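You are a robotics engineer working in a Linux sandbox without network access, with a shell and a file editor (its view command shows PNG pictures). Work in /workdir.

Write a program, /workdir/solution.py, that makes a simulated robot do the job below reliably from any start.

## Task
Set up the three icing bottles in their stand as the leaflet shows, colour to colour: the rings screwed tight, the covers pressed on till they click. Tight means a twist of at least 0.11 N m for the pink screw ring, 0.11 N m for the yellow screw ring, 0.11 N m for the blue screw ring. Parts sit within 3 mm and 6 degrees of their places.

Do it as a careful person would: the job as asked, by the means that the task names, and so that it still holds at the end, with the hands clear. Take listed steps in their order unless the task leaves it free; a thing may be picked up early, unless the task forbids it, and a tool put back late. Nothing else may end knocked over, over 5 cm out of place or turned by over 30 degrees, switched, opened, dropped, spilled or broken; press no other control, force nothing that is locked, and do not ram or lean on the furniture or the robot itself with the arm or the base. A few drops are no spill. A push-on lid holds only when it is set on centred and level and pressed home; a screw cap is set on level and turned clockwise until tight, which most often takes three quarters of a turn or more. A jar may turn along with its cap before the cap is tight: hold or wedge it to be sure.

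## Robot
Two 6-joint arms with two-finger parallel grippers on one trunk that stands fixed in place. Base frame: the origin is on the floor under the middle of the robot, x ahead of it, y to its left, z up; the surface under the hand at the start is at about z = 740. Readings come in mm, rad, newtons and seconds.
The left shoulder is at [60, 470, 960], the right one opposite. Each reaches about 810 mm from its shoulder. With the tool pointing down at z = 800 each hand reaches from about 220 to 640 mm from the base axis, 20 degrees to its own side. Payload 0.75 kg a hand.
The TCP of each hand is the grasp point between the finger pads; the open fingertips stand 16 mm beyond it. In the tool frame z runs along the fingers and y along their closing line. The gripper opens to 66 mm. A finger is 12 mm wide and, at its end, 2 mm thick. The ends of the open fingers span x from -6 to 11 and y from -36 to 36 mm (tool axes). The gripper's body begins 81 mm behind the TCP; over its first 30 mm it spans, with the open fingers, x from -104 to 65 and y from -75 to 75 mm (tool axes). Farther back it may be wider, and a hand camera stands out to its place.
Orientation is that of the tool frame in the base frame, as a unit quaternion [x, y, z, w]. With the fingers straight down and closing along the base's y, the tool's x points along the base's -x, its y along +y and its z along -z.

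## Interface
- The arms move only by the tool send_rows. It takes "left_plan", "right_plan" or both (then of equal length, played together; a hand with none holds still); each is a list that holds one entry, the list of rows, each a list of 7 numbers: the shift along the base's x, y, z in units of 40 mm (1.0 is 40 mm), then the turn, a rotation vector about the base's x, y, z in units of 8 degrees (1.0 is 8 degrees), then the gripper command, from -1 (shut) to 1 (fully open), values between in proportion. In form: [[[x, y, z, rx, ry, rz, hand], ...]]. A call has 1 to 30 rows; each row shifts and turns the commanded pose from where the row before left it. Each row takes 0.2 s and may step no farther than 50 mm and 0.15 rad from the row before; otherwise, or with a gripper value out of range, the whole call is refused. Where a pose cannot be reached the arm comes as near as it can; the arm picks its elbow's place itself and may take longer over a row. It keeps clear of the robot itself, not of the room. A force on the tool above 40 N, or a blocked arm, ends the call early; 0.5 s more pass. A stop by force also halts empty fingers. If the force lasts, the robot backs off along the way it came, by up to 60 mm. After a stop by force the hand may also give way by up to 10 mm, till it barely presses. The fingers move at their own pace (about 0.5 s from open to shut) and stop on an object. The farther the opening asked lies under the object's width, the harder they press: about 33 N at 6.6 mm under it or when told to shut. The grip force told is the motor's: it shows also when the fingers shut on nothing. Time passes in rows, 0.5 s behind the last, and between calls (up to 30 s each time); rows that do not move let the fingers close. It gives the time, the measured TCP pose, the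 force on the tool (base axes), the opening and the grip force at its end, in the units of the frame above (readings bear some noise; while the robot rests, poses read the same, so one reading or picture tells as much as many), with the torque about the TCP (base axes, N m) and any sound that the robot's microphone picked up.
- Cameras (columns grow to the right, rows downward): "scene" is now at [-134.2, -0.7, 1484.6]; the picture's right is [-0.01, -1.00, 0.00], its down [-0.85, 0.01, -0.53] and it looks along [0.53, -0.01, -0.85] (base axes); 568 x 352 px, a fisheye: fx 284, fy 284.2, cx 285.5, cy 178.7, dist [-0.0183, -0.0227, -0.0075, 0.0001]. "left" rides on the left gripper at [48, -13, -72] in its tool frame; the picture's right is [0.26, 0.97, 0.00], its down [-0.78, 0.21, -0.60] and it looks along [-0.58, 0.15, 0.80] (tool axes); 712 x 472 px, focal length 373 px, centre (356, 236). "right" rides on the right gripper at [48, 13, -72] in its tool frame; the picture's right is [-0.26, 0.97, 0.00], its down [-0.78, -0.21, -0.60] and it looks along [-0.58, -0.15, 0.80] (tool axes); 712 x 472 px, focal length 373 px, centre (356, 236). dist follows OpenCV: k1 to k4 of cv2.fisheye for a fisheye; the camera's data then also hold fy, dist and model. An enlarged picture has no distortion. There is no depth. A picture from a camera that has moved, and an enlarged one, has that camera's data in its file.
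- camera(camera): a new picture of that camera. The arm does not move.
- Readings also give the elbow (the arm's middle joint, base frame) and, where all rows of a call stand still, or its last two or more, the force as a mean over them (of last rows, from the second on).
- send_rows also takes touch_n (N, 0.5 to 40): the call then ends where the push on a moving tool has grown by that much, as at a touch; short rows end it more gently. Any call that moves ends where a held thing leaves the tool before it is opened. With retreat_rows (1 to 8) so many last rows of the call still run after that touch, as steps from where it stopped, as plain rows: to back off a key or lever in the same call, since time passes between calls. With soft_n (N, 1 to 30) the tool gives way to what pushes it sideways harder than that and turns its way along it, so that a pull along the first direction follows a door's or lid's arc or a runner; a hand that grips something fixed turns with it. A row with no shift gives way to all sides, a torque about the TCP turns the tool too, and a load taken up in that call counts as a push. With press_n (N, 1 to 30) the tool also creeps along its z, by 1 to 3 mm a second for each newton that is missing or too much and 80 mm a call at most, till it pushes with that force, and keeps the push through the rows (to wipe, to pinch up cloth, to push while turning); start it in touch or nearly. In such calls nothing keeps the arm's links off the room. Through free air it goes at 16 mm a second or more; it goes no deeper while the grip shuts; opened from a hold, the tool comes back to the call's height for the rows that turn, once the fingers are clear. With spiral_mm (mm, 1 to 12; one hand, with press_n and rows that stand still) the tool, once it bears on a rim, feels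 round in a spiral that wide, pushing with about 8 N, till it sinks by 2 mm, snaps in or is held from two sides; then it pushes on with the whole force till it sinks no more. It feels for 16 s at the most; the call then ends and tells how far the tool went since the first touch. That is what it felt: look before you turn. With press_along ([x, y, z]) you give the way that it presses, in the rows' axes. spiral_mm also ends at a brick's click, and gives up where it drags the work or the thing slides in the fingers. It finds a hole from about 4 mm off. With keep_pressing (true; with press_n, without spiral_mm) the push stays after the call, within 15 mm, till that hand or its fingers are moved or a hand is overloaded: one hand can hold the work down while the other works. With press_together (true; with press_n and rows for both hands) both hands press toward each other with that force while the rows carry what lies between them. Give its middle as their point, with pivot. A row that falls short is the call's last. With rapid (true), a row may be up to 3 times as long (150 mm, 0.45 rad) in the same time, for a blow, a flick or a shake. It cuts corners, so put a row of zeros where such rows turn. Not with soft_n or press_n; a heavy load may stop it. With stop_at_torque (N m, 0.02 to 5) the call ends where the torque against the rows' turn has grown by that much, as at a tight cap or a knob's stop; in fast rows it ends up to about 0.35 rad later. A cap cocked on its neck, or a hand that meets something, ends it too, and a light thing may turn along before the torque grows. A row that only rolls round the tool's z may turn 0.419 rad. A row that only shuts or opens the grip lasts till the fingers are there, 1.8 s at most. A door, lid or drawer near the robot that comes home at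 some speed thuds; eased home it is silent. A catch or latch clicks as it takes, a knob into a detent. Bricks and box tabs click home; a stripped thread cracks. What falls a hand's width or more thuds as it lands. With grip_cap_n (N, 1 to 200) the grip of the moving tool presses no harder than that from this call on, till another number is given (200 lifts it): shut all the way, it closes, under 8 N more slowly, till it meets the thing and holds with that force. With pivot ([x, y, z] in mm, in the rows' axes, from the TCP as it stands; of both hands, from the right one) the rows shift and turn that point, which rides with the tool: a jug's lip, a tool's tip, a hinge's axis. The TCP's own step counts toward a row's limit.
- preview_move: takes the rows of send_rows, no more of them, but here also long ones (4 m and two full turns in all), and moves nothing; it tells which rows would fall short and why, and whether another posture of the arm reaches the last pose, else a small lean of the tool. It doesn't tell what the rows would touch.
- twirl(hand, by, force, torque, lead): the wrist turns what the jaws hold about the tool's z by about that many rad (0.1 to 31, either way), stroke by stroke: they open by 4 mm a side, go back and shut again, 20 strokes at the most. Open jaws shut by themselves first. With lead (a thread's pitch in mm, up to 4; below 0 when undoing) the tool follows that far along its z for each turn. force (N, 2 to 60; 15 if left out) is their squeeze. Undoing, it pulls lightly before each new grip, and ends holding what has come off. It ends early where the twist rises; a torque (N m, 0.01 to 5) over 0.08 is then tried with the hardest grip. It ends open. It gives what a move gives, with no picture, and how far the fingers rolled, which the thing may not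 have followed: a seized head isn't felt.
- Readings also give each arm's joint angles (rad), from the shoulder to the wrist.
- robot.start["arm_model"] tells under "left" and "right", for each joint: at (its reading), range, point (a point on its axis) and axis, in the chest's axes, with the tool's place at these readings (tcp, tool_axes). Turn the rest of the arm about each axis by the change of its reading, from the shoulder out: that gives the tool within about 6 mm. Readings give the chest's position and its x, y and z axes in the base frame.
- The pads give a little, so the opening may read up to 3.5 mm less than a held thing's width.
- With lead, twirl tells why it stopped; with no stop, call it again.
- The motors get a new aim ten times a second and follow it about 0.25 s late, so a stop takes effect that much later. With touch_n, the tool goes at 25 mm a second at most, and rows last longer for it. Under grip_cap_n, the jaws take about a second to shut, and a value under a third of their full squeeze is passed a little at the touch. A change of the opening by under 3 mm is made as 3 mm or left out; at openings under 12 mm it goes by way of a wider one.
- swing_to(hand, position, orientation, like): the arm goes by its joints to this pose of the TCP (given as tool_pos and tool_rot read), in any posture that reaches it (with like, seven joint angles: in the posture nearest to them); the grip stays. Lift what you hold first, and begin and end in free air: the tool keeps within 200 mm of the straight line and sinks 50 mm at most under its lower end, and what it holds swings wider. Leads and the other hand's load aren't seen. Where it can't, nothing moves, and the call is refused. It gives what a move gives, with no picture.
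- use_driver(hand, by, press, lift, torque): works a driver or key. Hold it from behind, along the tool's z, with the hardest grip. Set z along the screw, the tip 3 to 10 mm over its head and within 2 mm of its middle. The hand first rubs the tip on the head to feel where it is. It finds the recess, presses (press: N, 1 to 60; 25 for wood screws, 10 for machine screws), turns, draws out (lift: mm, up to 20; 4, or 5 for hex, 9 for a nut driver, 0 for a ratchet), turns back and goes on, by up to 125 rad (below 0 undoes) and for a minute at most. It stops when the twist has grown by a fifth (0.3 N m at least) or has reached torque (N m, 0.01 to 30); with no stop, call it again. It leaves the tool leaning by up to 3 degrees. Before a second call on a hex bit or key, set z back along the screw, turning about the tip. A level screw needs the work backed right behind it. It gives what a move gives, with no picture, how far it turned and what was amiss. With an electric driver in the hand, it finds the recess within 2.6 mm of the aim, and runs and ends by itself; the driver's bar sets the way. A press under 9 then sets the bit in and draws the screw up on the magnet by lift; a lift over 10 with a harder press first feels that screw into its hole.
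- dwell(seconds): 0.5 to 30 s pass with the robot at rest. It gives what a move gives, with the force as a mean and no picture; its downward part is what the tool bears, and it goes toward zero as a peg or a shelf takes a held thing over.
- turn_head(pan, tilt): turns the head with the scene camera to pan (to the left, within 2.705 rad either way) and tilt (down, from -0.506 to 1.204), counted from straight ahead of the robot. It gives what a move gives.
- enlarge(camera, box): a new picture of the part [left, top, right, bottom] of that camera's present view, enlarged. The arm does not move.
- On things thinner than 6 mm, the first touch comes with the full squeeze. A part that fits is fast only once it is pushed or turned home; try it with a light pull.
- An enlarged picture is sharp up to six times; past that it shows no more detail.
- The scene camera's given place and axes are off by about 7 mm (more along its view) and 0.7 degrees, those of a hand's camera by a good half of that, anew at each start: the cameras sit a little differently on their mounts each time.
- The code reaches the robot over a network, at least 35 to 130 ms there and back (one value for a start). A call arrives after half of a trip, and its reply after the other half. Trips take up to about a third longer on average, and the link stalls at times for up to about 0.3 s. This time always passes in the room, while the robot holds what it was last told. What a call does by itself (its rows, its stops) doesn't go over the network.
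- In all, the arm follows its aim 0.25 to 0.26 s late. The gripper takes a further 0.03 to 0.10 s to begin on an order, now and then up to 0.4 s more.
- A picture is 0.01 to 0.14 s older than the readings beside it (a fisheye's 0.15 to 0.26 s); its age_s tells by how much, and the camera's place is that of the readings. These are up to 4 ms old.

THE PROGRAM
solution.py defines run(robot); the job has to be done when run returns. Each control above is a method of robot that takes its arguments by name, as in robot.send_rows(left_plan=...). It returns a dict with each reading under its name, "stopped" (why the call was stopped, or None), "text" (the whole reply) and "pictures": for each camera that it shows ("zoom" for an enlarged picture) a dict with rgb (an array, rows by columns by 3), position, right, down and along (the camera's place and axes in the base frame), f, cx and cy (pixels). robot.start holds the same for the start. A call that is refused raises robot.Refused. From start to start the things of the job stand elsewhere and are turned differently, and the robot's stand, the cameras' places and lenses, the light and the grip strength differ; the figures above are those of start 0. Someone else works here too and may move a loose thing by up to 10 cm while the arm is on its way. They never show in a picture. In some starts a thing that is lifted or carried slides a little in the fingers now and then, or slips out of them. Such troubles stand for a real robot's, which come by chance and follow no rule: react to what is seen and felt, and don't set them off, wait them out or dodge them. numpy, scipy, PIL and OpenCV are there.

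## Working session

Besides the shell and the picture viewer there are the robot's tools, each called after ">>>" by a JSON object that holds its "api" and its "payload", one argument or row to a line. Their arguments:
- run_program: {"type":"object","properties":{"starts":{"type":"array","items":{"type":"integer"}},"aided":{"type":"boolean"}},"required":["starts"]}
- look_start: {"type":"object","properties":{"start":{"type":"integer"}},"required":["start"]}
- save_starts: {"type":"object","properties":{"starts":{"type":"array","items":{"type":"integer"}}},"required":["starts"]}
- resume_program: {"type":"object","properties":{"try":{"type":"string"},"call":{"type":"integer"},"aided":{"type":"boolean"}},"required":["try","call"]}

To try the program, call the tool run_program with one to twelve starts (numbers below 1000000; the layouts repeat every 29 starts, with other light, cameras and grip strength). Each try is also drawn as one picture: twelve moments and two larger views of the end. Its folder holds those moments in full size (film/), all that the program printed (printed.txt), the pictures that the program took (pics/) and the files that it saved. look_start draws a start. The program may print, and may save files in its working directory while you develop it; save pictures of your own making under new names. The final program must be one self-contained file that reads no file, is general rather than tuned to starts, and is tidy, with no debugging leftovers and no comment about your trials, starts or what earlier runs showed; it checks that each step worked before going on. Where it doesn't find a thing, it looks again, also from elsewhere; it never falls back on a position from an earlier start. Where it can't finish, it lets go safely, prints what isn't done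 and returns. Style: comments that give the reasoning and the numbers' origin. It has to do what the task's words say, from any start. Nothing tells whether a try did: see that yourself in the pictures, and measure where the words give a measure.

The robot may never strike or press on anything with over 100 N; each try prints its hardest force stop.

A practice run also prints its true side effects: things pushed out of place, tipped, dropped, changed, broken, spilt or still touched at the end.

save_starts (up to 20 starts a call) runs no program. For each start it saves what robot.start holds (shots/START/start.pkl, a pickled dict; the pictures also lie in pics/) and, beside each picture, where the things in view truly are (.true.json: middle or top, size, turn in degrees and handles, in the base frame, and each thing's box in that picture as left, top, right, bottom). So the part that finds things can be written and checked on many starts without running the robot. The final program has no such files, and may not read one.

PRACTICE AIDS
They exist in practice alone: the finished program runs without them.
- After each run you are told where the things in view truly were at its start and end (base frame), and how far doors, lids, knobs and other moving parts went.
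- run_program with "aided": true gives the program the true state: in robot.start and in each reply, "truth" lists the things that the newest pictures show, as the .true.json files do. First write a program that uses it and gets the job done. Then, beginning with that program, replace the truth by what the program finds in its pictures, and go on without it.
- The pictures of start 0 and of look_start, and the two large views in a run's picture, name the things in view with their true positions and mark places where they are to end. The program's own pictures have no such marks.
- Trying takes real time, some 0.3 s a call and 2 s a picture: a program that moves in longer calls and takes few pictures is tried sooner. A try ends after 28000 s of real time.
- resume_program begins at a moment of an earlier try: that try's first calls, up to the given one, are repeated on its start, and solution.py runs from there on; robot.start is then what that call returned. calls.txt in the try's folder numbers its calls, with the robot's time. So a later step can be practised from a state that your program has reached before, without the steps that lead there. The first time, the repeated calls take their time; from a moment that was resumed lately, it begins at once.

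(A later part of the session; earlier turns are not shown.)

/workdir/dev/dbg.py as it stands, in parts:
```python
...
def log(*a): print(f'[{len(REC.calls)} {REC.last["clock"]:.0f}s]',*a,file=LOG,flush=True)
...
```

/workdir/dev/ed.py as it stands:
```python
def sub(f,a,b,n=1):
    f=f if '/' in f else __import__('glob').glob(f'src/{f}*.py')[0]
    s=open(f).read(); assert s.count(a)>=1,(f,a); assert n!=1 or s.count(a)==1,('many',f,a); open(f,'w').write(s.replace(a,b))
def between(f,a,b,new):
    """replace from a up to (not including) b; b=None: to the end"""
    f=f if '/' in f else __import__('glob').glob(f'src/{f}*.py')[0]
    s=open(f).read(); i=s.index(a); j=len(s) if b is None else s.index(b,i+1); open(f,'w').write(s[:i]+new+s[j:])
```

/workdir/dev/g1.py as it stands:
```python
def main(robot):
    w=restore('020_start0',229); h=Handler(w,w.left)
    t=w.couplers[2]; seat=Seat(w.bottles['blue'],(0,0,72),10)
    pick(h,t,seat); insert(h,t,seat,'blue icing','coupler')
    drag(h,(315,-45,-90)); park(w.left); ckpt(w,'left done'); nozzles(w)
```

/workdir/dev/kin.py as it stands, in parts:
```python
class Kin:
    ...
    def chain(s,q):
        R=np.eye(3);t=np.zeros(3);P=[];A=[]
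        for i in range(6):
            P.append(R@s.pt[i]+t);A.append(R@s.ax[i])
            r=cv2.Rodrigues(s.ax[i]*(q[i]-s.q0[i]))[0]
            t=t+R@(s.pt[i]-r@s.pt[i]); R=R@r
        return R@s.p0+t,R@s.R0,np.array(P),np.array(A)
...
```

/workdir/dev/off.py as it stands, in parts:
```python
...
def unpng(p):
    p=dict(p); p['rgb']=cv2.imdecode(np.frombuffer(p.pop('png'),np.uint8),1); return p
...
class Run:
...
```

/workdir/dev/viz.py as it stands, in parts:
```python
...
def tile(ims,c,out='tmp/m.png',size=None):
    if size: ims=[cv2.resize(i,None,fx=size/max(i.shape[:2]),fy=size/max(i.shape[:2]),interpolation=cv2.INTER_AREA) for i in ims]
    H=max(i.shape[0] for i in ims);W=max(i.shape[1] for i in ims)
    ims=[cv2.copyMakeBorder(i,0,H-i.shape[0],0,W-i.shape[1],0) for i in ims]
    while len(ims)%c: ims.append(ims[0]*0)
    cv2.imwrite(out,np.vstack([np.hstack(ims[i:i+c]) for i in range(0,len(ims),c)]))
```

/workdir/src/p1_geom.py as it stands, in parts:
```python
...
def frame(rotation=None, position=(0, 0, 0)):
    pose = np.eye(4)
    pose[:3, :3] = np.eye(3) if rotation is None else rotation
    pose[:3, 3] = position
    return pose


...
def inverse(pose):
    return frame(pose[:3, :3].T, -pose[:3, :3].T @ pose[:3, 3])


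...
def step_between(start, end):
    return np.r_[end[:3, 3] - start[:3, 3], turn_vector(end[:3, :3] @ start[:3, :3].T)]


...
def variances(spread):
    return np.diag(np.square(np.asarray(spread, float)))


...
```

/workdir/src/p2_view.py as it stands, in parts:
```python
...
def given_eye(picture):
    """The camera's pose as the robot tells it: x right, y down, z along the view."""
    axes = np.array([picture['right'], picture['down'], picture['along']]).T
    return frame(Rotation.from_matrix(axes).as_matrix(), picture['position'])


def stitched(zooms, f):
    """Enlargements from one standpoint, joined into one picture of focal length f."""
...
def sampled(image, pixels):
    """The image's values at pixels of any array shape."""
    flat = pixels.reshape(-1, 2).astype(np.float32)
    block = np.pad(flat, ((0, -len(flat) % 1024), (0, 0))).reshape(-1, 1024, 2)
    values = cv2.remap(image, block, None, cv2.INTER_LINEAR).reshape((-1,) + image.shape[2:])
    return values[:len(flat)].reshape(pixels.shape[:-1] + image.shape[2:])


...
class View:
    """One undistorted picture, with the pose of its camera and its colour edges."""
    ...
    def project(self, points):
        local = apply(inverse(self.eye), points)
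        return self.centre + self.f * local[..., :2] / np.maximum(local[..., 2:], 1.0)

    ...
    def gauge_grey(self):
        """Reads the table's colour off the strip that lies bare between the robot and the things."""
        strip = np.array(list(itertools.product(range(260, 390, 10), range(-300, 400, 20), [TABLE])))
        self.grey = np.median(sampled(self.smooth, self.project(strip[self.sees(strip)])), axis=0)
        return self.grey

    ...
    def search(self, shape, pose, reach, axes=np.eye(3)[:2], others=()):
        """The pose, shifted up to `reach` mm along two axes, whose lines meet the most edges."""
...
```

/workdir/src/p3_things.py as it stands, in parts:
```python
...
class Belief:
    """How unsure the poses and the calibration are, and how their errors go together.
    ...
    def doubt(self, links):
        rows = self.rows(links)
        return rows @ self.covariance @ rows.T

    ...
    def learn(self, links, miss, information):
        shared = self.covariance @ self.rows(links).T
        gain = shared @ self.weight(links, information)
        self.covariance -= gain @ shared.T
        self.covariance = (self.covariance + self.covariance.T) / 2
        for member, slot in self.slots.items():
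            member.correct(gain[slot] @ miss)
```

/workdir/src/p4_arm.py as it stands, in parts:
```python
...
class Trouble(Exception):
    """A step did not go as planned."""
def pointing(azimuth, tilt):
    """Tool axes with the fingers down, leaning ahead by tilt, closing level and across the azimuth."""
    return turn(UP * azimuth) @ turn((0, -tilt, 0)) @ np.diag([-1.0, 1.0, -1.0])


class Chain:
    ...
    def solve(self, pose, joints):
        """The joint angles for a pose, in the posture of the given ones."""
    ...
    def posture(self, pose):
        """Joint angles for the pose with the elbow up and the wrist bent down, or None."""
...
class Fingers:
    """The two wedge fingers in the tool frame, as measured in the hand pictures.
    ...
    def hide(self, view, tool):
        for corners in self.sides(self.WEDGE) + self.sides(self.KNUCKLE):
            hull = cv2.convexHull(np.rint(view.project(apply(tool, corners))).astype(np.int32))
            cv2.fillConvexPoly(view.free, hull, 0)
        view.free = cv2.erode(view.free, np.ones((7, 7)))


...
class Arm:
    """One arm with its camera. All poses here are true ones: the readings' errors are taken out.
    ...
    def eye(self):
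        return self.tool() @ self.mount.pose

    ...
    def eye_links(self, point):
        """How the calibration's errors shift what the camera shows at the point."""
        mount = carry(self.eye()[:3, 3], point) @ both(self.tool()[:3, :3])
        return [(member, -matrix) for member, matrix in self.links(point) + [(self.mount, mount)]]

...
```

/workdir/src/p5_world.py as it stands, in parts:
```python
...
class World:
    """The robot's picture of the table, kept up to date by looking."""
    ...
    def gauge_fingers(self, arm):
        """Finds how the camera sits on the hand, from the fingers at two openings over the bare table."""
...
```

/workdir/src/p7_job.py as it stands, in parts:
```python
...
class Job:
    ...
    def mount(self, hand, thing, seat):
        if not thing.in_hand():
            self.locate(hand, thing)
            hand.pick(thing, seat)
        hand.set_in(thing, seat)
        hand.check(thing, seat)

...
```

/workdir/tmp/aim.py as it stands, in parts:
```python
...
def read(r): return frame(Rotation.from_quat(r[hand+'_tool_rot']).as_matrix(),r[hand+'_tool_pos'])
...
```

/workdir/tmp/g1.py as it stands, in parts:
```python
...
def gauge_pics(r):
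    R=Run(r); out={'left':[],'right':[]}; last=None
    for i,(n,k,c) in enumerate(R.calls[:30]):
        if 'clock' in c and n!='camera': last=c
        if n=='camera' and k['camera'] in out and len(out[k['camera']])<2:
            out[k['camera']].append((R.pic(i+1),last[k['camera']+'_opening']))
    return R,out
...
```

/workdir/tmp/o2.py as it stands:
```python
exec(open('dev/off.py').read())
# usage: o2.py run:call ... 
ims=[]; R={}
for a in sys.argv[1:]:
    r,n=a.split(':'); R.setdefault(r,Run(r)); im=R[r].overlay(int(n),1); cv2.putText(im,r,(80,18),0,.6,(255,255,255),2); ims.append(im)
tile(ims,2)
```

View /workdir/tmp/m.png

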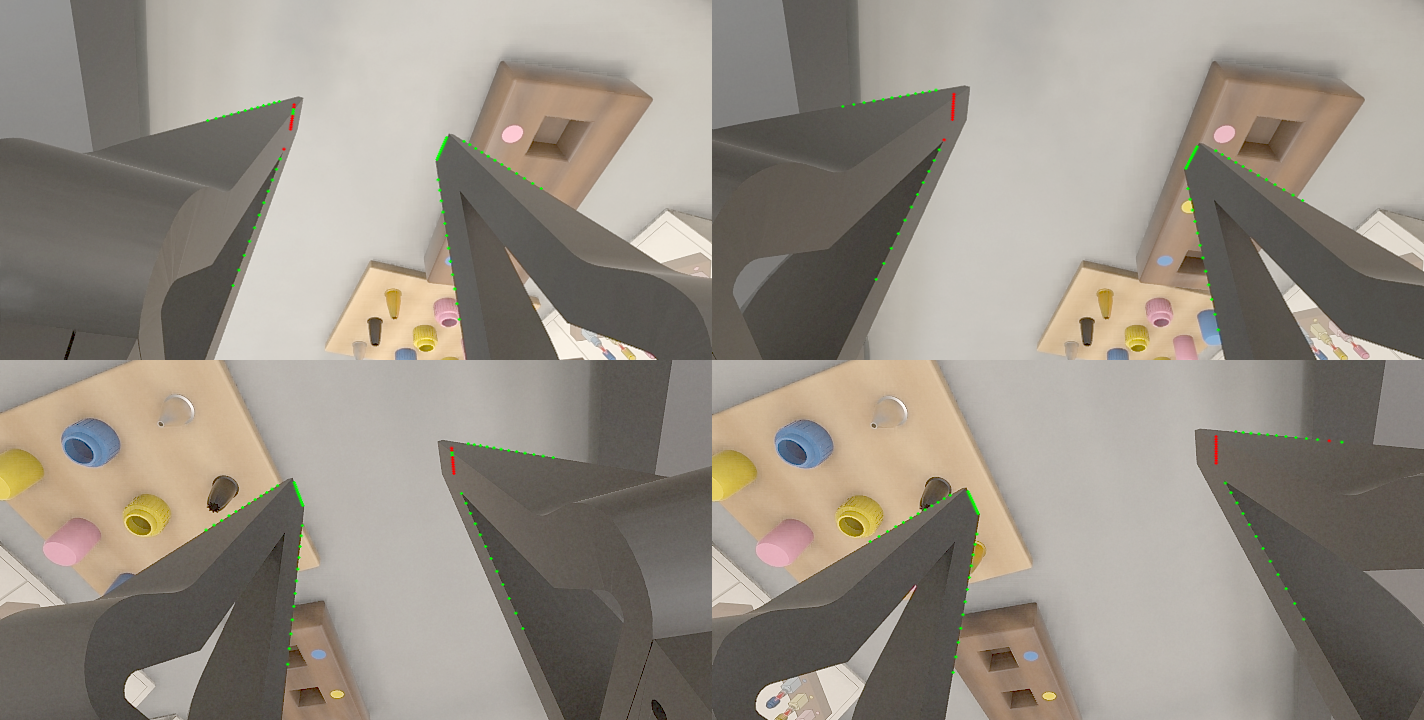

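```bash
cd /workdir && cat > tmp/e3.py <<'E'
exec(open('dev/ed.py').read())
between('p4','''    def view(self, masked''','''    # ---- the aim''','''    def picture(self):
        return self.robot.camera(camera=self.hand)['pictures'][self.hand]

    def view(self):
        view = View(self.picture(), self.eye(), self.grey)
        Fingers(self.opening).hide(view, self.tool())
        return view

''')
between('p5','''        for opening in (42, 66):''','''    def viewpoint''','''        for opening in (42, 66):
            arm.grip(opening)
            picture, fingers, tool = arm.picture(), Fingers(arm.opening), arm.tool()
            links = arm.links(tool[:3, 3]) + arm.eye_links(tool[:3, 3])
            freedom = 4 * self.belief.doubt(links)
            # With all dark tones made one, the fingers' own facets cannot be taken for their outline.
            flat = np.maximum(picture['rgb'], np.uint8(0.5 * np.percentile(picture['rgb'], 80)))
            outline, view = View(dict(picture, rgb=flat), arm.eye()), View(picture, arm.eye())
            start = outline.search(fingers, tool, 9, view.eye[:3, :2].T)
            fit = max((outline.fit(fingers, start, freedom, width=width) for width in (6, 12, 20)),
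                      key=lambda fit: fit.support)
            fit = view.fit(fingers, fit.pose, freedom, width=2.5)
            if fit.support < 0.7:
                raise Trouble(f'the {arm.hand} camera does not show the fingers')
            floor = variances([0.2, 0.2, 0.3, 0.003, 0.003, 0.003])
            self.belief.learn(links, step_between(tool, fit.pose),
                              fit.information @ np.linalg.inv(np.eye(6) + floor @ fit.information))
        fingers.hide(view, fit.pose)
        arm.grey = view.gauge_grey()

''')
E
python3 tmp/e3.py; cat > tmp/g2.py <<'E'
exec(open('tmp/g1.py').read().split("if __name__")[0])
class Fake:
    def __init__(s,R): s.start=R.start
done=set()
for r in sorted(glob.glob('runs/*'))[::-1]:
    if not glob.glob(r+'/calls.pkl') or not glob.glob(r+'/views.pkl') or r.split('_')[1] in done: continue
    try: R,P=gauge_pics(r)
    except Exception as e: continue
    if any(len(P[h])<2 or abs(P[h][0][1]-42)>1 for h in P): continue
    done.add(r.split('_')[1]); s=''
    for h in P:
        w=World.__new__(World); w.belief=Belief(); a=Arm(Fake(R),h,w.belief); it=iter(P[h]); sup=[]
        def grip(o):
            a.p,a.opening=next(it)
        a.grip=grip; a.picture=lambda:a.p
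        a.joints=a.chain.solve(given_eye(P[h][0][0])@inverse(a.given_mount),a.chain.posture(frame(pointing(-np.sign(a.chain.shoulder[1])*np.pi/2,0),(330,np.sign(a.chain.shoulder[1])*230,960))))
        _f=View.fit
        def fit(v,*A,**K):
            f=_f(v,*A,**K); sup.append(f.support); return f
        View.fit=fit; w.gauge_fingers(a); View.fit=_f
        e=step_between(a.given_mount,a.mount.pose); s+=' | %s %s %s'%(np.array(sup)[[3,7]],e[:3].round(1),np.degrees(e[3:]).round(1))
    print(r[5:],s)
E
python3 tmp/g2.py
```

```text
030_start9  | [0.96 0.95] [ 4.5 -2.9  2.1] [ 0.1  0.1 -0. ] | [0.98 0.9 ] [-1.7 -2.9 -0.8] [ 0.3 -0.4 -0.2]
030_start8  | [0.99 0.94] [ 1.4 -0.2  0.1] [-0.1 -0.2 -0.2] | [0.99 0.96] [5.9 2.4 0.1] [ 0.1 -0.1  0.1]
030_start7  | [0.97 0.98] [-1.9 -2.7  1.8] [ 0.3 -0.4 -0.2] | [0.99 0.99] [-0.   1.  -1.6] [ 0.  -0.1 -0.3]
030_start6  | [0.97 0.91] [0.8 1.  2.3] [-0.1 -0.1 -0.2] | [1. 1.] [ 1.5 -0.3 -5.9] [ 0.  -0.2  0.1]
030_start5  | [0.99 0.98] [-1.7  0.2  3.1] [ 0.1 -0.1  0. ] | [0.98 0.99] [-0.3  2.4 -0. ] [ 0.  -0.2 -0. ]
030_start2  | [0.96 0.97] [ 1.5  0.3 -2.5] [-0.4 -0.1 -0.1] | [0.99 0.98] [ 3.9 -1.1 -8.6] [ 0.2 -0.1  0.3]
030_start10  | [1. 1.] [ 4.6 -5.  -4.1] [-0.   0.  -0.1] | [1.   0.99] [ 0.8  1.6 -2.5] [-0.1 -0.6 -0. ]
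030_start1  | [0.94 0.84] [-5.5  4.   4.9] [-0.2 -0.2 -0.2] | [1.   0.96] [ 0.1 -0.7 -2.4] [ 0.  -0.4 -0. ]
029_start4  | [1.   0.97] [-0.8  3.   2.1] [ 0.  -0.3 -0. ] | [0.99 0.96] [ 0.8 -2.4  3.4] [ 0.1 -0.2  0. ]
029_start3  | [1.   0.98] [ 1.  -1.1 -2. ] [-0.1 -0.3  0.1] | [0.99 0.95] [ 1.3 -4.3 -0.8] [ 0.   0.4 -0.1]
029_start0  | [0.96 0.92] [-2.8  2.   1.2] [-0.3 -0.5  0.5] | [0.96 0.98] [ 3.2 -0.3 -2. ] [-0.3 -0.1  0.3]
```

```bash
cd /workdir && f() { awk -F'[][ ]' -v a=$2 -v b=$3 '$2>=a && $2<=b' runs/$1/log.txt | grep -v -E "$4" | cut -c1-190; }; f 030_start7 362 402 "sight (pink|yellow|blue|black|silver|stand|coupler)|look| move| home"; echo; f 030_start8 826 830 "xxx"; echo;  f 030_start1 511 513 "sight (pink|blue|black|silver|stand|coupler)|look"; grep -h "LINED.*cover" runs/030*/log.txt | cut -c1-75,120-190; python3 tmp/o2.py 030_start8:830 030_start1:513
```

```text
[368 608s]    sight gold nozzle HELD sup 0.91 len 62 chi 0.3 miss [ 0.02  0.07 -0.31] [-0.27  0.96 -0.  ] -> [ 2.36  0.16 19.3 ]
[368 608s] LINED gold nozzle (np.float64(14.44935100373425), 0) miss [ 0.07  0.06 14.51] at [ 330.47 -168.31  854.75] seat [ 330.41 -168.37  840.24] tilt 1 lean 0.3
[368 608s]    TRUTH yellow icing bottle [328.0, -168.0, 795.0] yaw 180.0 tilt 0 [754.0, 836.0] 
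[368 608s]    TRUTH gold nozzle [328.0, -168.0, 872.0] yaw -84.0 tilt 1 [854.0, 889.0] 
[370 614s]  grip 21.646577693040992 -> 21.5 0.1 F [-2.6, -1.0, -0.5] at [ 329.4  -167.94  858.45]  
[371 615s]  grip 32.646577693040996 -> 32.5 0.0 F [-1.6, 0.1, 0.0] at [ 330.21 -168.56  858.46]  
[374 620s] INSPECT gold nozzle sup 0.93 len 108 off [ 0.45 -0.56 -2.73] lean 1.1
[374 620s]    TRUTH gold nozzle [328.0, -168.0, 856.0] yaw -84.0 tilt 0 [839.0, 873.0] 
[376 623s] INSPECT gold nozzle sup 0.92 len 106 off [-0.21 -0.54 -3.58] lean 2.0
[376 623s]    TRUTH gold nozzle [328.0, -168.0, 856.0] yaw -84.0 tilt 0 [839.0, 873.0] 
[378 628s] INSPECT gold nozzle sup 0.87 len 110 off [-0.66  0.26 -3.26] lean 2.7
[378 628s]    TRUTH gold nozzle [328.0, -168.0, 856.0] yaw -84.0 tilt 0 [839.0, 873.0] 
[378 628s] TROUBLE Trouble('the gold nozzle does not sit in its place') None 
[378 628s]    TRUTH bottle stand [329.0, -168.0, 760.0] yaw -90.0 tilt 0 [740.0, 780.0] 
[380 630s]  grip 32.646577693040996 -> 32.5 0.2 F [0.2, 0.0, -0.5] at [ 314.25 -170.21  920.05]  
[391 636s] missing []
[393 645s]    sight gold nozzle  sup 0.90 len 79 chi 2.3 miss [ 1.79 -0.43 -3.08] [-1.63  0.33 -0.77] -> [ 0.67  0.27 80.55]
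[401 657s]    sight gold nozzle  sup 0.68 len 82 chi 4.3 miss [1.27 1.17 0.32] [ 0.47 -1.63  0.57] -> [-0.12  1.   80.83]
[402 658s]  grip 0 -> 20.8 33.2 F [-1.1, -0.5, 8.2] at [ 332.69 -166.37  854.68]  

[826 1437s]  home [ 0.8 -0.9 16.6] -> [0.3 1.2 0.4] 6 calls
[827 1437s]    sight yellow cover  sup 0.89 len 95 chi 2.3 miss [-1.46 -0.32  0.15] [ 0.12 -0.14  0.05] -> [-0.07  0.07 18.63]
[827 1437s]    sight yellow ring  sup 0.98 len 89 chi 1.2 miss [-0.09  0.09 -0.34] [ 0.11 -0.26  0.08] -> [ 0.28 -0.06 70.45]
[827 1437s]    sight yellow bottle  sup 0.98 len 109 chi 0.5 miss [ 0.28  0.25 -0.01] [ 0.14 -0.1   0.02] -> [-0.06 -0.51 14.75]
[827 1437s]    sight stand  sup 0.80 len 226 chi 2.2 miss [-0.38  0.37 -0.16] [-0.1  -0.14 -0.09] -> [337.04   1.97 739.84]
[827 1437s] look left [338.9    3.16 821.54] off [-2.67 -0.39  0.41  6.61  0.5  -0.32] play [-0.56 -0.5  -0.52 -1.17 -0.24  0.33] mount [ 1.67 -0.17  0.56] [-0.09 -0.4  -0.17]
[828 1439s]  grip 0 -> 35.4 23.7 F [0.2, -1.3, 7.1] at [338.53   2.64 821.44]  
[829 1443s]  move l 16 at [338.4 118.2 825.8] err [-3.4 -9.6  4.4] dq [ 15  -4 -10   9  -6   8] sag [ 0 -1  1 -1 -1  0]  op 35.4 
[830 1443s]    sight yellow cover  sup 0.92 len 56 chi 3.4 miss [1.47 3.31 1.39] [-2.47  0.85 -0.77] -> [-0.11  0.06 18.79]
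[830 1443s]    sight yellow bottle  sup 0.93 len 87 chi 4.0 miss [-0.69 -0.45  0.64] [-0.45 -1.03  0.27] -> [ 0.21 -0.21 16.45]
[830 1443s]    sight stand  NONE
[830 1443s]    sight stand  NONE
[830 1443s]    sight stand  NONE
[830 1443s]    sight stand  NONE
[830 1443s] look left [338.34 118.26 825.69] off [-2.67 -0.39  0.4   6.61  0.5  -0.32] play [-0.02  0.03  0.04 -0.22  0.16 -0.08] mount [ 1.68 -0.17  0.56] [-0.09 -0.4  -0.17]
[830 1443s] TROUBLE Trouble('the stand has not come along') None 
[830 1443s]    TRUTH bottle stand [338.0, 117.0, 760.0] yaw -91.0 tilt 0 [740.0, 780.0] 
[830 1443s]    TRUTH nozzle board [548.0, -173.0, 747.0] yaw -90.0 tilt 0 [740.0, 754.0] 
[830 1443s]    TRUTH bottle board [584.0, 395.0, 747.0] yaw -98.0 tilt 0 [740.0, 754.0] 

[511 858s]    sight yellow ring  sup 0.97 len 92 chi 0.6 miss [0.59 0.09 0.67] [-0.06 -0.04  0.68] -> [ 544.99 -171.88  754.02]
[511 858s]    sight gold nozzle  sup 0.96 len 134 chi 1.0 miss [-0.25  0.25  0.27] [ 0.01  1.09 -0.15] -> [-0.32  0.   83.95]
[511 858s] INSPECT pink ring sup 0.90 len 209 off [0.08 0.04 0.3 ] lean 0.7
[511 858s]    TRUTH pink screw ring [337.0, -68.0, 838.0] yaw 107.0 tilt 0 [825.0, 850.0] 
[511 858s] STEP yellow ring screwed tight
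[511 858s] CHECKPOINT 511 yellow ring screwed tight
[512 863s]  move r 15 at [ 523.4 -185.5  828.2] err [ 0.5 -0.1  1.4] dq [ 1 -1 -4 -4  4 -3] sag [-1 -1  1  0 -1  0]  op 53.2 
[513 863s]    sight yellow ring  NONE
[513 863s]    sight yellow ring  NONE
[513 863s]    sight yellow ring  NONE
[513 863s]    sight yellow ring  NONE
[513 863s] TROUBLE Trouble('the yellow ring is not where it was') None 
[513 863s]    TRUTH bottle stand [337.0, -148.0, 760.0] yaw -90.0 tilt 0 [740.0, 780.0] 
[513 863s]    TRUTH nozzle board [548.0, -173.0, 747.0] yaw -90.0 tilt 0 [740.0, 754.0] 
[713 1234s] LINED pink cover (np.float64(37.79436248367358), 0) miss [ 0.19 [332.86 -68.64 845.84] tilt 24 lean 0.0
[758 1302s] LINED yellow cover (np.float64(36.77898402420169), 0) miss [ 0. seat [ 334.46 -148.61  846.37] tilt 16 lean 0.2
[814 1385s] LINED blue cover (np.float64(36.708521198923904), 0) miss [-0.1seat [ 334.68 -228.07  845.91] tilt 32 lean 0.4
[680 1193s] LINED pink cover (np.float64(37.44982933469589), 0) miss [0.12 30.76 -85.48 845.39] tilt 24 lean 0.3
[691 1208s] LINED pink cover (0, 0) miss [-0.75 -0.23  7.21] at [329.78 -85 23 lean 0.4
[736 1277s] LINED yellow cover (np.float64(36.30006650482483), 0) miss [-0. seat [ 331.14 -165.05  846.5 ] tilt 16 lean 0.1
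[791 1360s] LINED blue cover (np.float64(36.090350883573365), 0) miss [ 0.4seat [ 330.87 -245.29  845.51] tilt 32 lean 0.0
[710 1251s] LINED pink cover (np.float64(36.57133634410047), 0) miss [ 0.52 [329.88 -88.68 845.94] tilt 24 lean 0.1
[756 1323s] LINED yellow cover (np.float64(36.52392092909531), 0) miss [ 0. seat [ 331.03 -168.79  846.89] tilt 16 lean 0.3
[809 1404s] LINED blue cover (np.float64(36.154295717987566), 0) miss [ 0.0seat [ 332.   -248.35  845.65] tilt 35 lean 0.5
[672 1187s] LINED pink cover (np.float64(37.04262755294019), 0) miss [0.71 33.32 -81.65 844.74] tilt 24 lean 0.1
[718 1258s] LINED yellow cover (np.float64(36.86127889705028), 0) miss [-0. seat [ 333.69 -161.55  845.41] tilt 16 lean 0.3
[779 1348s] LINED blue cover (np.float64(37.56025001532066), 0) miss [-0.14eat [ 334.75 -241.38  844.43] tilt 35 lean 0.1
[648 1142s] LINED pink cover (np.float64(37.69037008082455), 0) miss [-0.51 [331.95 -83.58 845.94] tilt 23 lean 0.5
[692 1209s] LINED yellow cover (np.float64(36.654718673533694), 0) miss [-0] seat [ 333.15 -163.04  846.02] tilt 15 lean 0.3
[738 1278s] LINED blue cover (np.float64(35.80627122683097), 0) miss [0.32  [ 334.45 -243.19  845.46] tilt 32 lean 0.1
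[749 1293s] LINED blue cover (0, 0) miss [-0.73 -0.1   6.17] at [ 333.87 -2] tilt 32 lean 0.4
```

View /workdir/tmp/m.png

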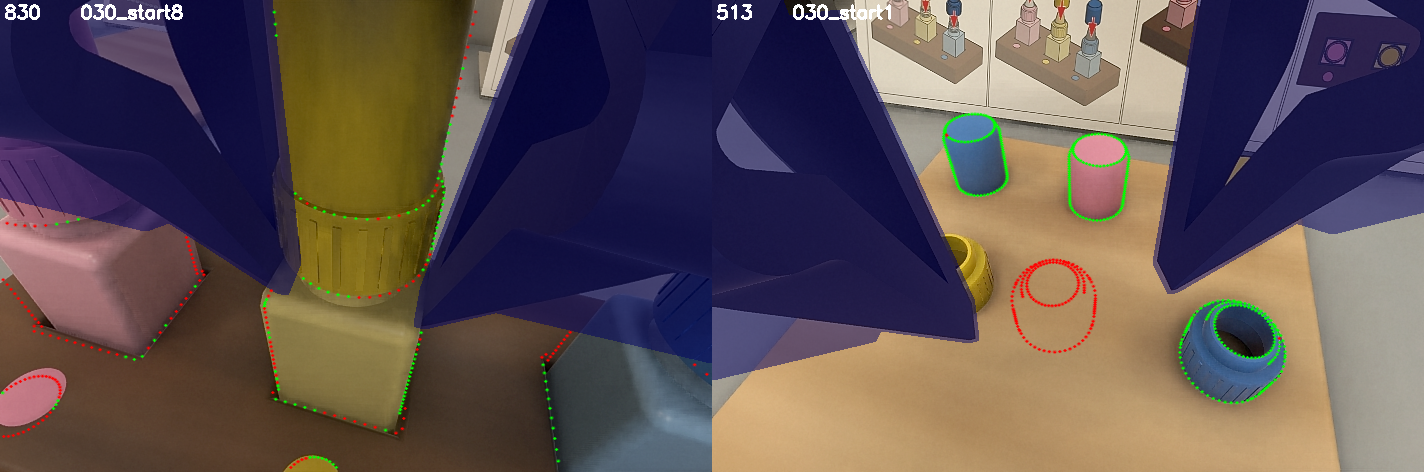

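```bash
cd /workdir && cat > tmp/h1.py <<'E'
import glob,re,sys,numpy as np
np.set_printoptions(precision=1,suppress=True,linewidth=170)
for r in sorted(sum((glob.glob(f'runs/{a}*') for a in sys.argv[1:]),[])):
    prev=None; out=[]
    for l in open(r+'/log.txt'):
        if ' grip 0 ' in l: prev=None
        m=re.match(r'\[(\d+) .*sight (.*) HELD sup (\S+) len \d+ chi (\S+) miss \[(.*?)\] \[(.*?)\]',l)
        if m:
            d=np.array(m[5].split(),float); a=np.array(m[6].split(),float)
            if np.linalg.norm(d)>(1.3 if prev else 2.5) or np.linalg.norm(a[:2])>(2.5 if prev else 5): out.append(f'   {m[1]} {m[2]} {"later" if prev else "first"} sup {m[3]} chi {m[4]} {d} {a}')
            prev=1
    print(r); print('\n'.join(out))
E
python3 tmp/h1.py 029 030 | grep -v '^$'; grep -h -E " roll 0.0[34]|STEP .*ring" runs/030_start[1589]/log.txt | awk '/STEP/{printf "\n"} /roll/{printf "%s/%s ", $6,$9}'; echo; grep -h -E " lean|STEP .*cover" runs/030_start[1589]/log.txt | awk '/STEP/{printf "\n"} /lean \[/{sub(/.*, /,""); printf "%s ", $0}' | tr -d ']' | tr -s ' '
```

```text
runs/029_start0
   196 coupler later sup 0.72 chi 11.5 [ 0.1 -0.  -3.1] [-0.3 -0.6  0.1]
   203 coupler later sup 0.77 chi 3.3 [ 0.4 -0.3 -2.2] [-0.1 -0.2  0.1]
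runs/029_start3
runs/029_start4
   66 yellow bottle later sup 0.96 chi 3.7 [ 0.3  0.3 -3. ] [ 0.6 -0.2  0.8]
   153 pink bottle later sup 0.95 chi 8.4 [-0.8  0.2 -5.3] [0.2 1.  0.3]
   241 coupler later sup 0.84 chi 4.0 [ 0.5 -0.6 -2.3] [-0.4 -0.1 -0. ]
   250 coupler later sup 0.83 chi 1.9 [ 0.4 -0.4 -1.6] [ 0.1  0.3 -0.1]
   258 coupler later sup 0.84 chi 1.1 [ 0.4 -0.3 -1.3] [ 0.2  0.2 -0.1]
runs/029_start7
runs/030_start1
   131 blue bottle later sup 0.91 chi 23.9 [-0.1  0.  -3. ] [0.2 0.1 0.1]
   138 blue bottle later sup 0.91 chi 4.6 [-0.  -0.2 -1.4] [0.1 0.  0.1]
runs/030_start10
   150 blue bottle later sup 0.83 chi 9.6 [ 0.5 -1.2 -0.1] [-0.8 -0.3 -1.1]
   170 pink bottle first sup 0.52 chi 9.2 [-1.7  0.8  5.2] [ 0.4 -1.5  0.1]
   172 pink bottle later sup 0.95 chi 2.5 [ 1.4  1.2 -4.7] [-0.7  1.5 -0.2]
runs/030_start2
runs/030_start5
   64 yellow bottle first sup 0.89 chi 16.4 [ 2.9 -0.4  0.2] [-0.8 -0.5  0.4]
   131 blue bottle later sup 0.91 chi 4.5 [ 0.1  0.5 -3.9] [ 0.8 -0.   0.6]
   161 pink bottle later sup 0.60 chi 26.3 [-0.8 -0.3 -2.2] [-0.3  0.9 -0.6]
   169 pink bottle later sup 0.93 chi 20.4 [ 0.4  0.  -2.7] [-0.1 -0.1  0.5]
   177 pink bottle later sup 0.94 chi 4.7 [ 0.5  0.  -1.3] [-0.1 -0.   0.3]
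runs/030_start6
runs/030_start7
   67 yellow bottle later sup 0.89 chi 6.3 [ 0.1  0.4 -4.6] [0.9 0.1 0.2]
   160 pink bottle later sup 0.55 chi 22.8 [-0.8 -0.4 -1.9] [-0.1  0.7 -1.6]
   205 coupler later sup 0.77 chi 3.4 [ 0.1  0.  -1.8] [ 0.1 -0.  -0.1]
   405 gold nozzle first sup 0.79 chi 8.4 [-1.1 -1.1  2.2] [-1.   3.1  0.1]
   407 gold nozzle later sup 0.86 chi 6.6 [-1.1 -0.6  2. ] [ 0.1  1.7 -0. ]
   415 gold nozzle later sup 0.89 chi 6.0 [-1.1 -0.8  2.4] [ 0.5 -0.3  0.1]
   423 gold nozzle later sup 0.88 chi 2.3 [-0.8 -0.6  1.5] [ 0.4 -0.5  0.1]
runs/030_start8
   419 pink ring later sup 0.98 chi 6.6 [-0.5 -0.8  0.8] [ 2.2 -2.2 -0.4]
runs/030_start9

0.01/0.01 0.04/-0.02 0.02/0.18 0.04/0.22 0.04/0.23 0.01/0.53 0.04/0.01 
0.01/-0.01 0.03/0.17 0.02/0.26 0.04/0.18 0.04/0.19 0.03/0.24 0.03/0.31 0.02/0.41 
0.02/0.06 0.02/0.16 0.04/0.21 0.04/0.23 0.03/0.24 0.03/0.24 0.03/0.33 
0.01/0.00 0.03/0.00 0.04/0.18 0.03/0.23 0.03/0.24 0.04/0.17 0.01/0.47 
0.02/0.01 0.02/0.22 0.04/0.26 0.03/0.22 0.04/0.25 0.03/0.12 0.04/0.19 0.04/0.24 0.03/0.35 
0.00/-0.01 0.04/0.03 0.02/0.18 0.03/0.26 0.03/0.49 
0.02/0.06 0.02/0.15 0.03/0.23 0.03/0.25 0.04/0.29 0.02/0.35 
0.02/0.08 0.03/0.21 0.03/0.28 0.03/0.25 0.03/0.25 0.03/0.38 
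0.01/-0.02 0.02/0.20 0.03/0.21 0.04/0.23 0.03/0.23 0.04/0.25 0.03/0.27 0.01/0.35 
0.01/0.04 0.03/0.07 0.03/0.25 0.04/0.22 0.04/0.21 0.02/0.52 
0.02/-0.02 0.02/0.20 0.03/0.24 0.02/0.46 
0.02/0.06 0.03/0.23 0.03/0.17 0.03/0.24 0.02/0.29 0.04/0.25 0.03/0.23 0.05/0.11 0.03/0.17 0.02/0.31 0.04/0.36 

12.3 10.8 16.9 15.0 snap 
7.2 8.3 12.5 16.8 17.5 snap 
12.0 15.2 16.6 snap 
11.4 13.9 15.1 16.0 snap 
13.1 14.3 16.0 20.9 snap 
14.4 19.6 snap 
10.0 10.5 13.6 16.5 18.9 snap 
13.4 14.8 15.9 18.0 snap 
12.9 snap 
5.7 9.9 11.4 16.2 snap 
11.6 11.5 13.9 18.1 snap 
10.7 15.6 18.5 snap 
```

```bash
cd /workdir && cat > tmp/sv.py <<'E'
exec(open('dev/off.py').read())
def scene_views(R):
    """all stitched scene views of a run, with the call number"""
    out=[]; zs=[]; lens=None
    for i,(n,k,c) in enumerate(R.calls+[('end',{}, {})]):
        if n=='camera' and k['camera']=='scene': lens=c['pictures']['scene']
        if n=='enlarge': zs.append(unpng(c['pictures']['zoom']))
        elif zs:
            v=View(stitched(zs,1800),given_eye(lens)); v.gauge_grey(); out.append((i,v)); zs=[]
    return out
E
cat > tmp/b1.py <<'E'
exec(open('tmp/sv.py').read())
ims=[]
for r in sorted(glob.glob('runs/030*')+glob.glob('runs/029*')):
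    R=Run(r); i,v=scene_views(R)[0]; s=''
    for pts in ([(x,y,754) for x in (455,510,585) for y in range(-265,-80,15)],[(x,y,754) for x in (550,560,570) for y in range(330,480,15)],[(x,y,740) for x in range(400,700,30) for y in range(-50,0,15)]):
        logs=np.log((sampled(v.smooth,v.project(np.array(pts,float)))+3)/(v.grey+3)); col=logs@np.array([[1/3]*3,[1,-1,0],[0,1,-1]]).T
        s+=' | '+str(np.percentile(col,[15,85],axis=0).T.ravel())
    print(r[5:],s)
    if r.endswith(('start8','start2')): ims.append(v.rgb[...,::-1])
tile(ims,1,size=1100)
t=[t for c in R.calls for t in c[2].get('truth') or [] if 'board' in t['name']]
print({x['name']:x['size'] for x in t})
E
python3 tmp/b1.py
```

```text
029_start0  | [-0.11  0.    0.24  0.28  0.32  0.37] | [-0.28 -0.    0.24  0.28  0.32  0.37] | [-0.56 -0.04 -0.    0.11 -0.01  0.07]
029_start3  | [-0.22 -0.    0.25  0.27  0.34  0.38] | [-0.13 -0.03  0.24  0.27  0.34  0.37] | [-0.26 -0.01 -0.    0.01 -0.01  0.01]
029_start4  | [-0.29 -0.02  0.21  0.25  0.26  0.37] | [-0.12  0.01  0.21  0.25  0.32  0.35] | [-0.13 -0.01 -0.    0.22 -0.    0.33]
029_start7  | [-0.08  0.02  0.23  0.27  0.32  0.36] | [-0.2  -0.04  0.23  0.27  0.32  0.35] | [-0.69 -0.02  0.    0.28 -0.01  0.23]
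030_start1  | [-0.73 -0.02  0.23  0.25  0.34  0.38] | [-0.15 -0.05  0.21  0.24  0.33  0.36] | [-0.31  0.    0.    0.02 -0.    0.02]
030_start10  | [-0.07  0.01  0.23  0.25  0.34  0.38] | [-0.17 -0.08  0.21  0.23  0.34  0.37] | [-0.68 -0.01  0.01  0.27  0.01  0.21]
030_start2  | [-0.12 -0.    0.23  0.27  0.34  0.39] | [-0.13  0.03  0.21  0.25  0.33  0.37] | [-0.45 -0.04 -0.    0.02 -0.01  0.02]
030_start5  | [-0.11 -0.02  0.23  0.26  0.34  0.38] | [-0.13 -0.01  0.21  0.25  0.32  0.36] | [-0.58 -0.03 -0.    0.21 -0.    0.12]
030_start6  | [-0.09  0.01  0.23  0.27  0.33  0.37] | [-0.16 -0.02  0.23  0.26  0.33  0.36] | [-0.13 -0.02  0.    0.01 -0.    0.01]
030_start7  | [-0.08  0.02  0.23  0.26  0.32  0.36] | [-0.2  -0.04  0.23  0.26  0.32  0.35] | [-0.69 -0.02  0.    0.28 -0.01  0.23]
030_start8  | [-0.12 -0.01  0.22  0.26  0.32  0.35] | [-0.14  0.01  0.23  0.27  0.34  0.36] | [-0.36 -0.06 -0.    0.23 -0.    0.29]
030_start9  | [-0.12 -0.    0.23  0.26  0.32  0.36] | [-0.12 -0.03  0.23  0.26  0.34  0.36] | [-0.13 -0.02  0.    0.23 -0.    0.33]
{'nozzle board': [220.0, 240.0, 14.0], 'bottle board': [220.0, 240.0, 14.0]}
```

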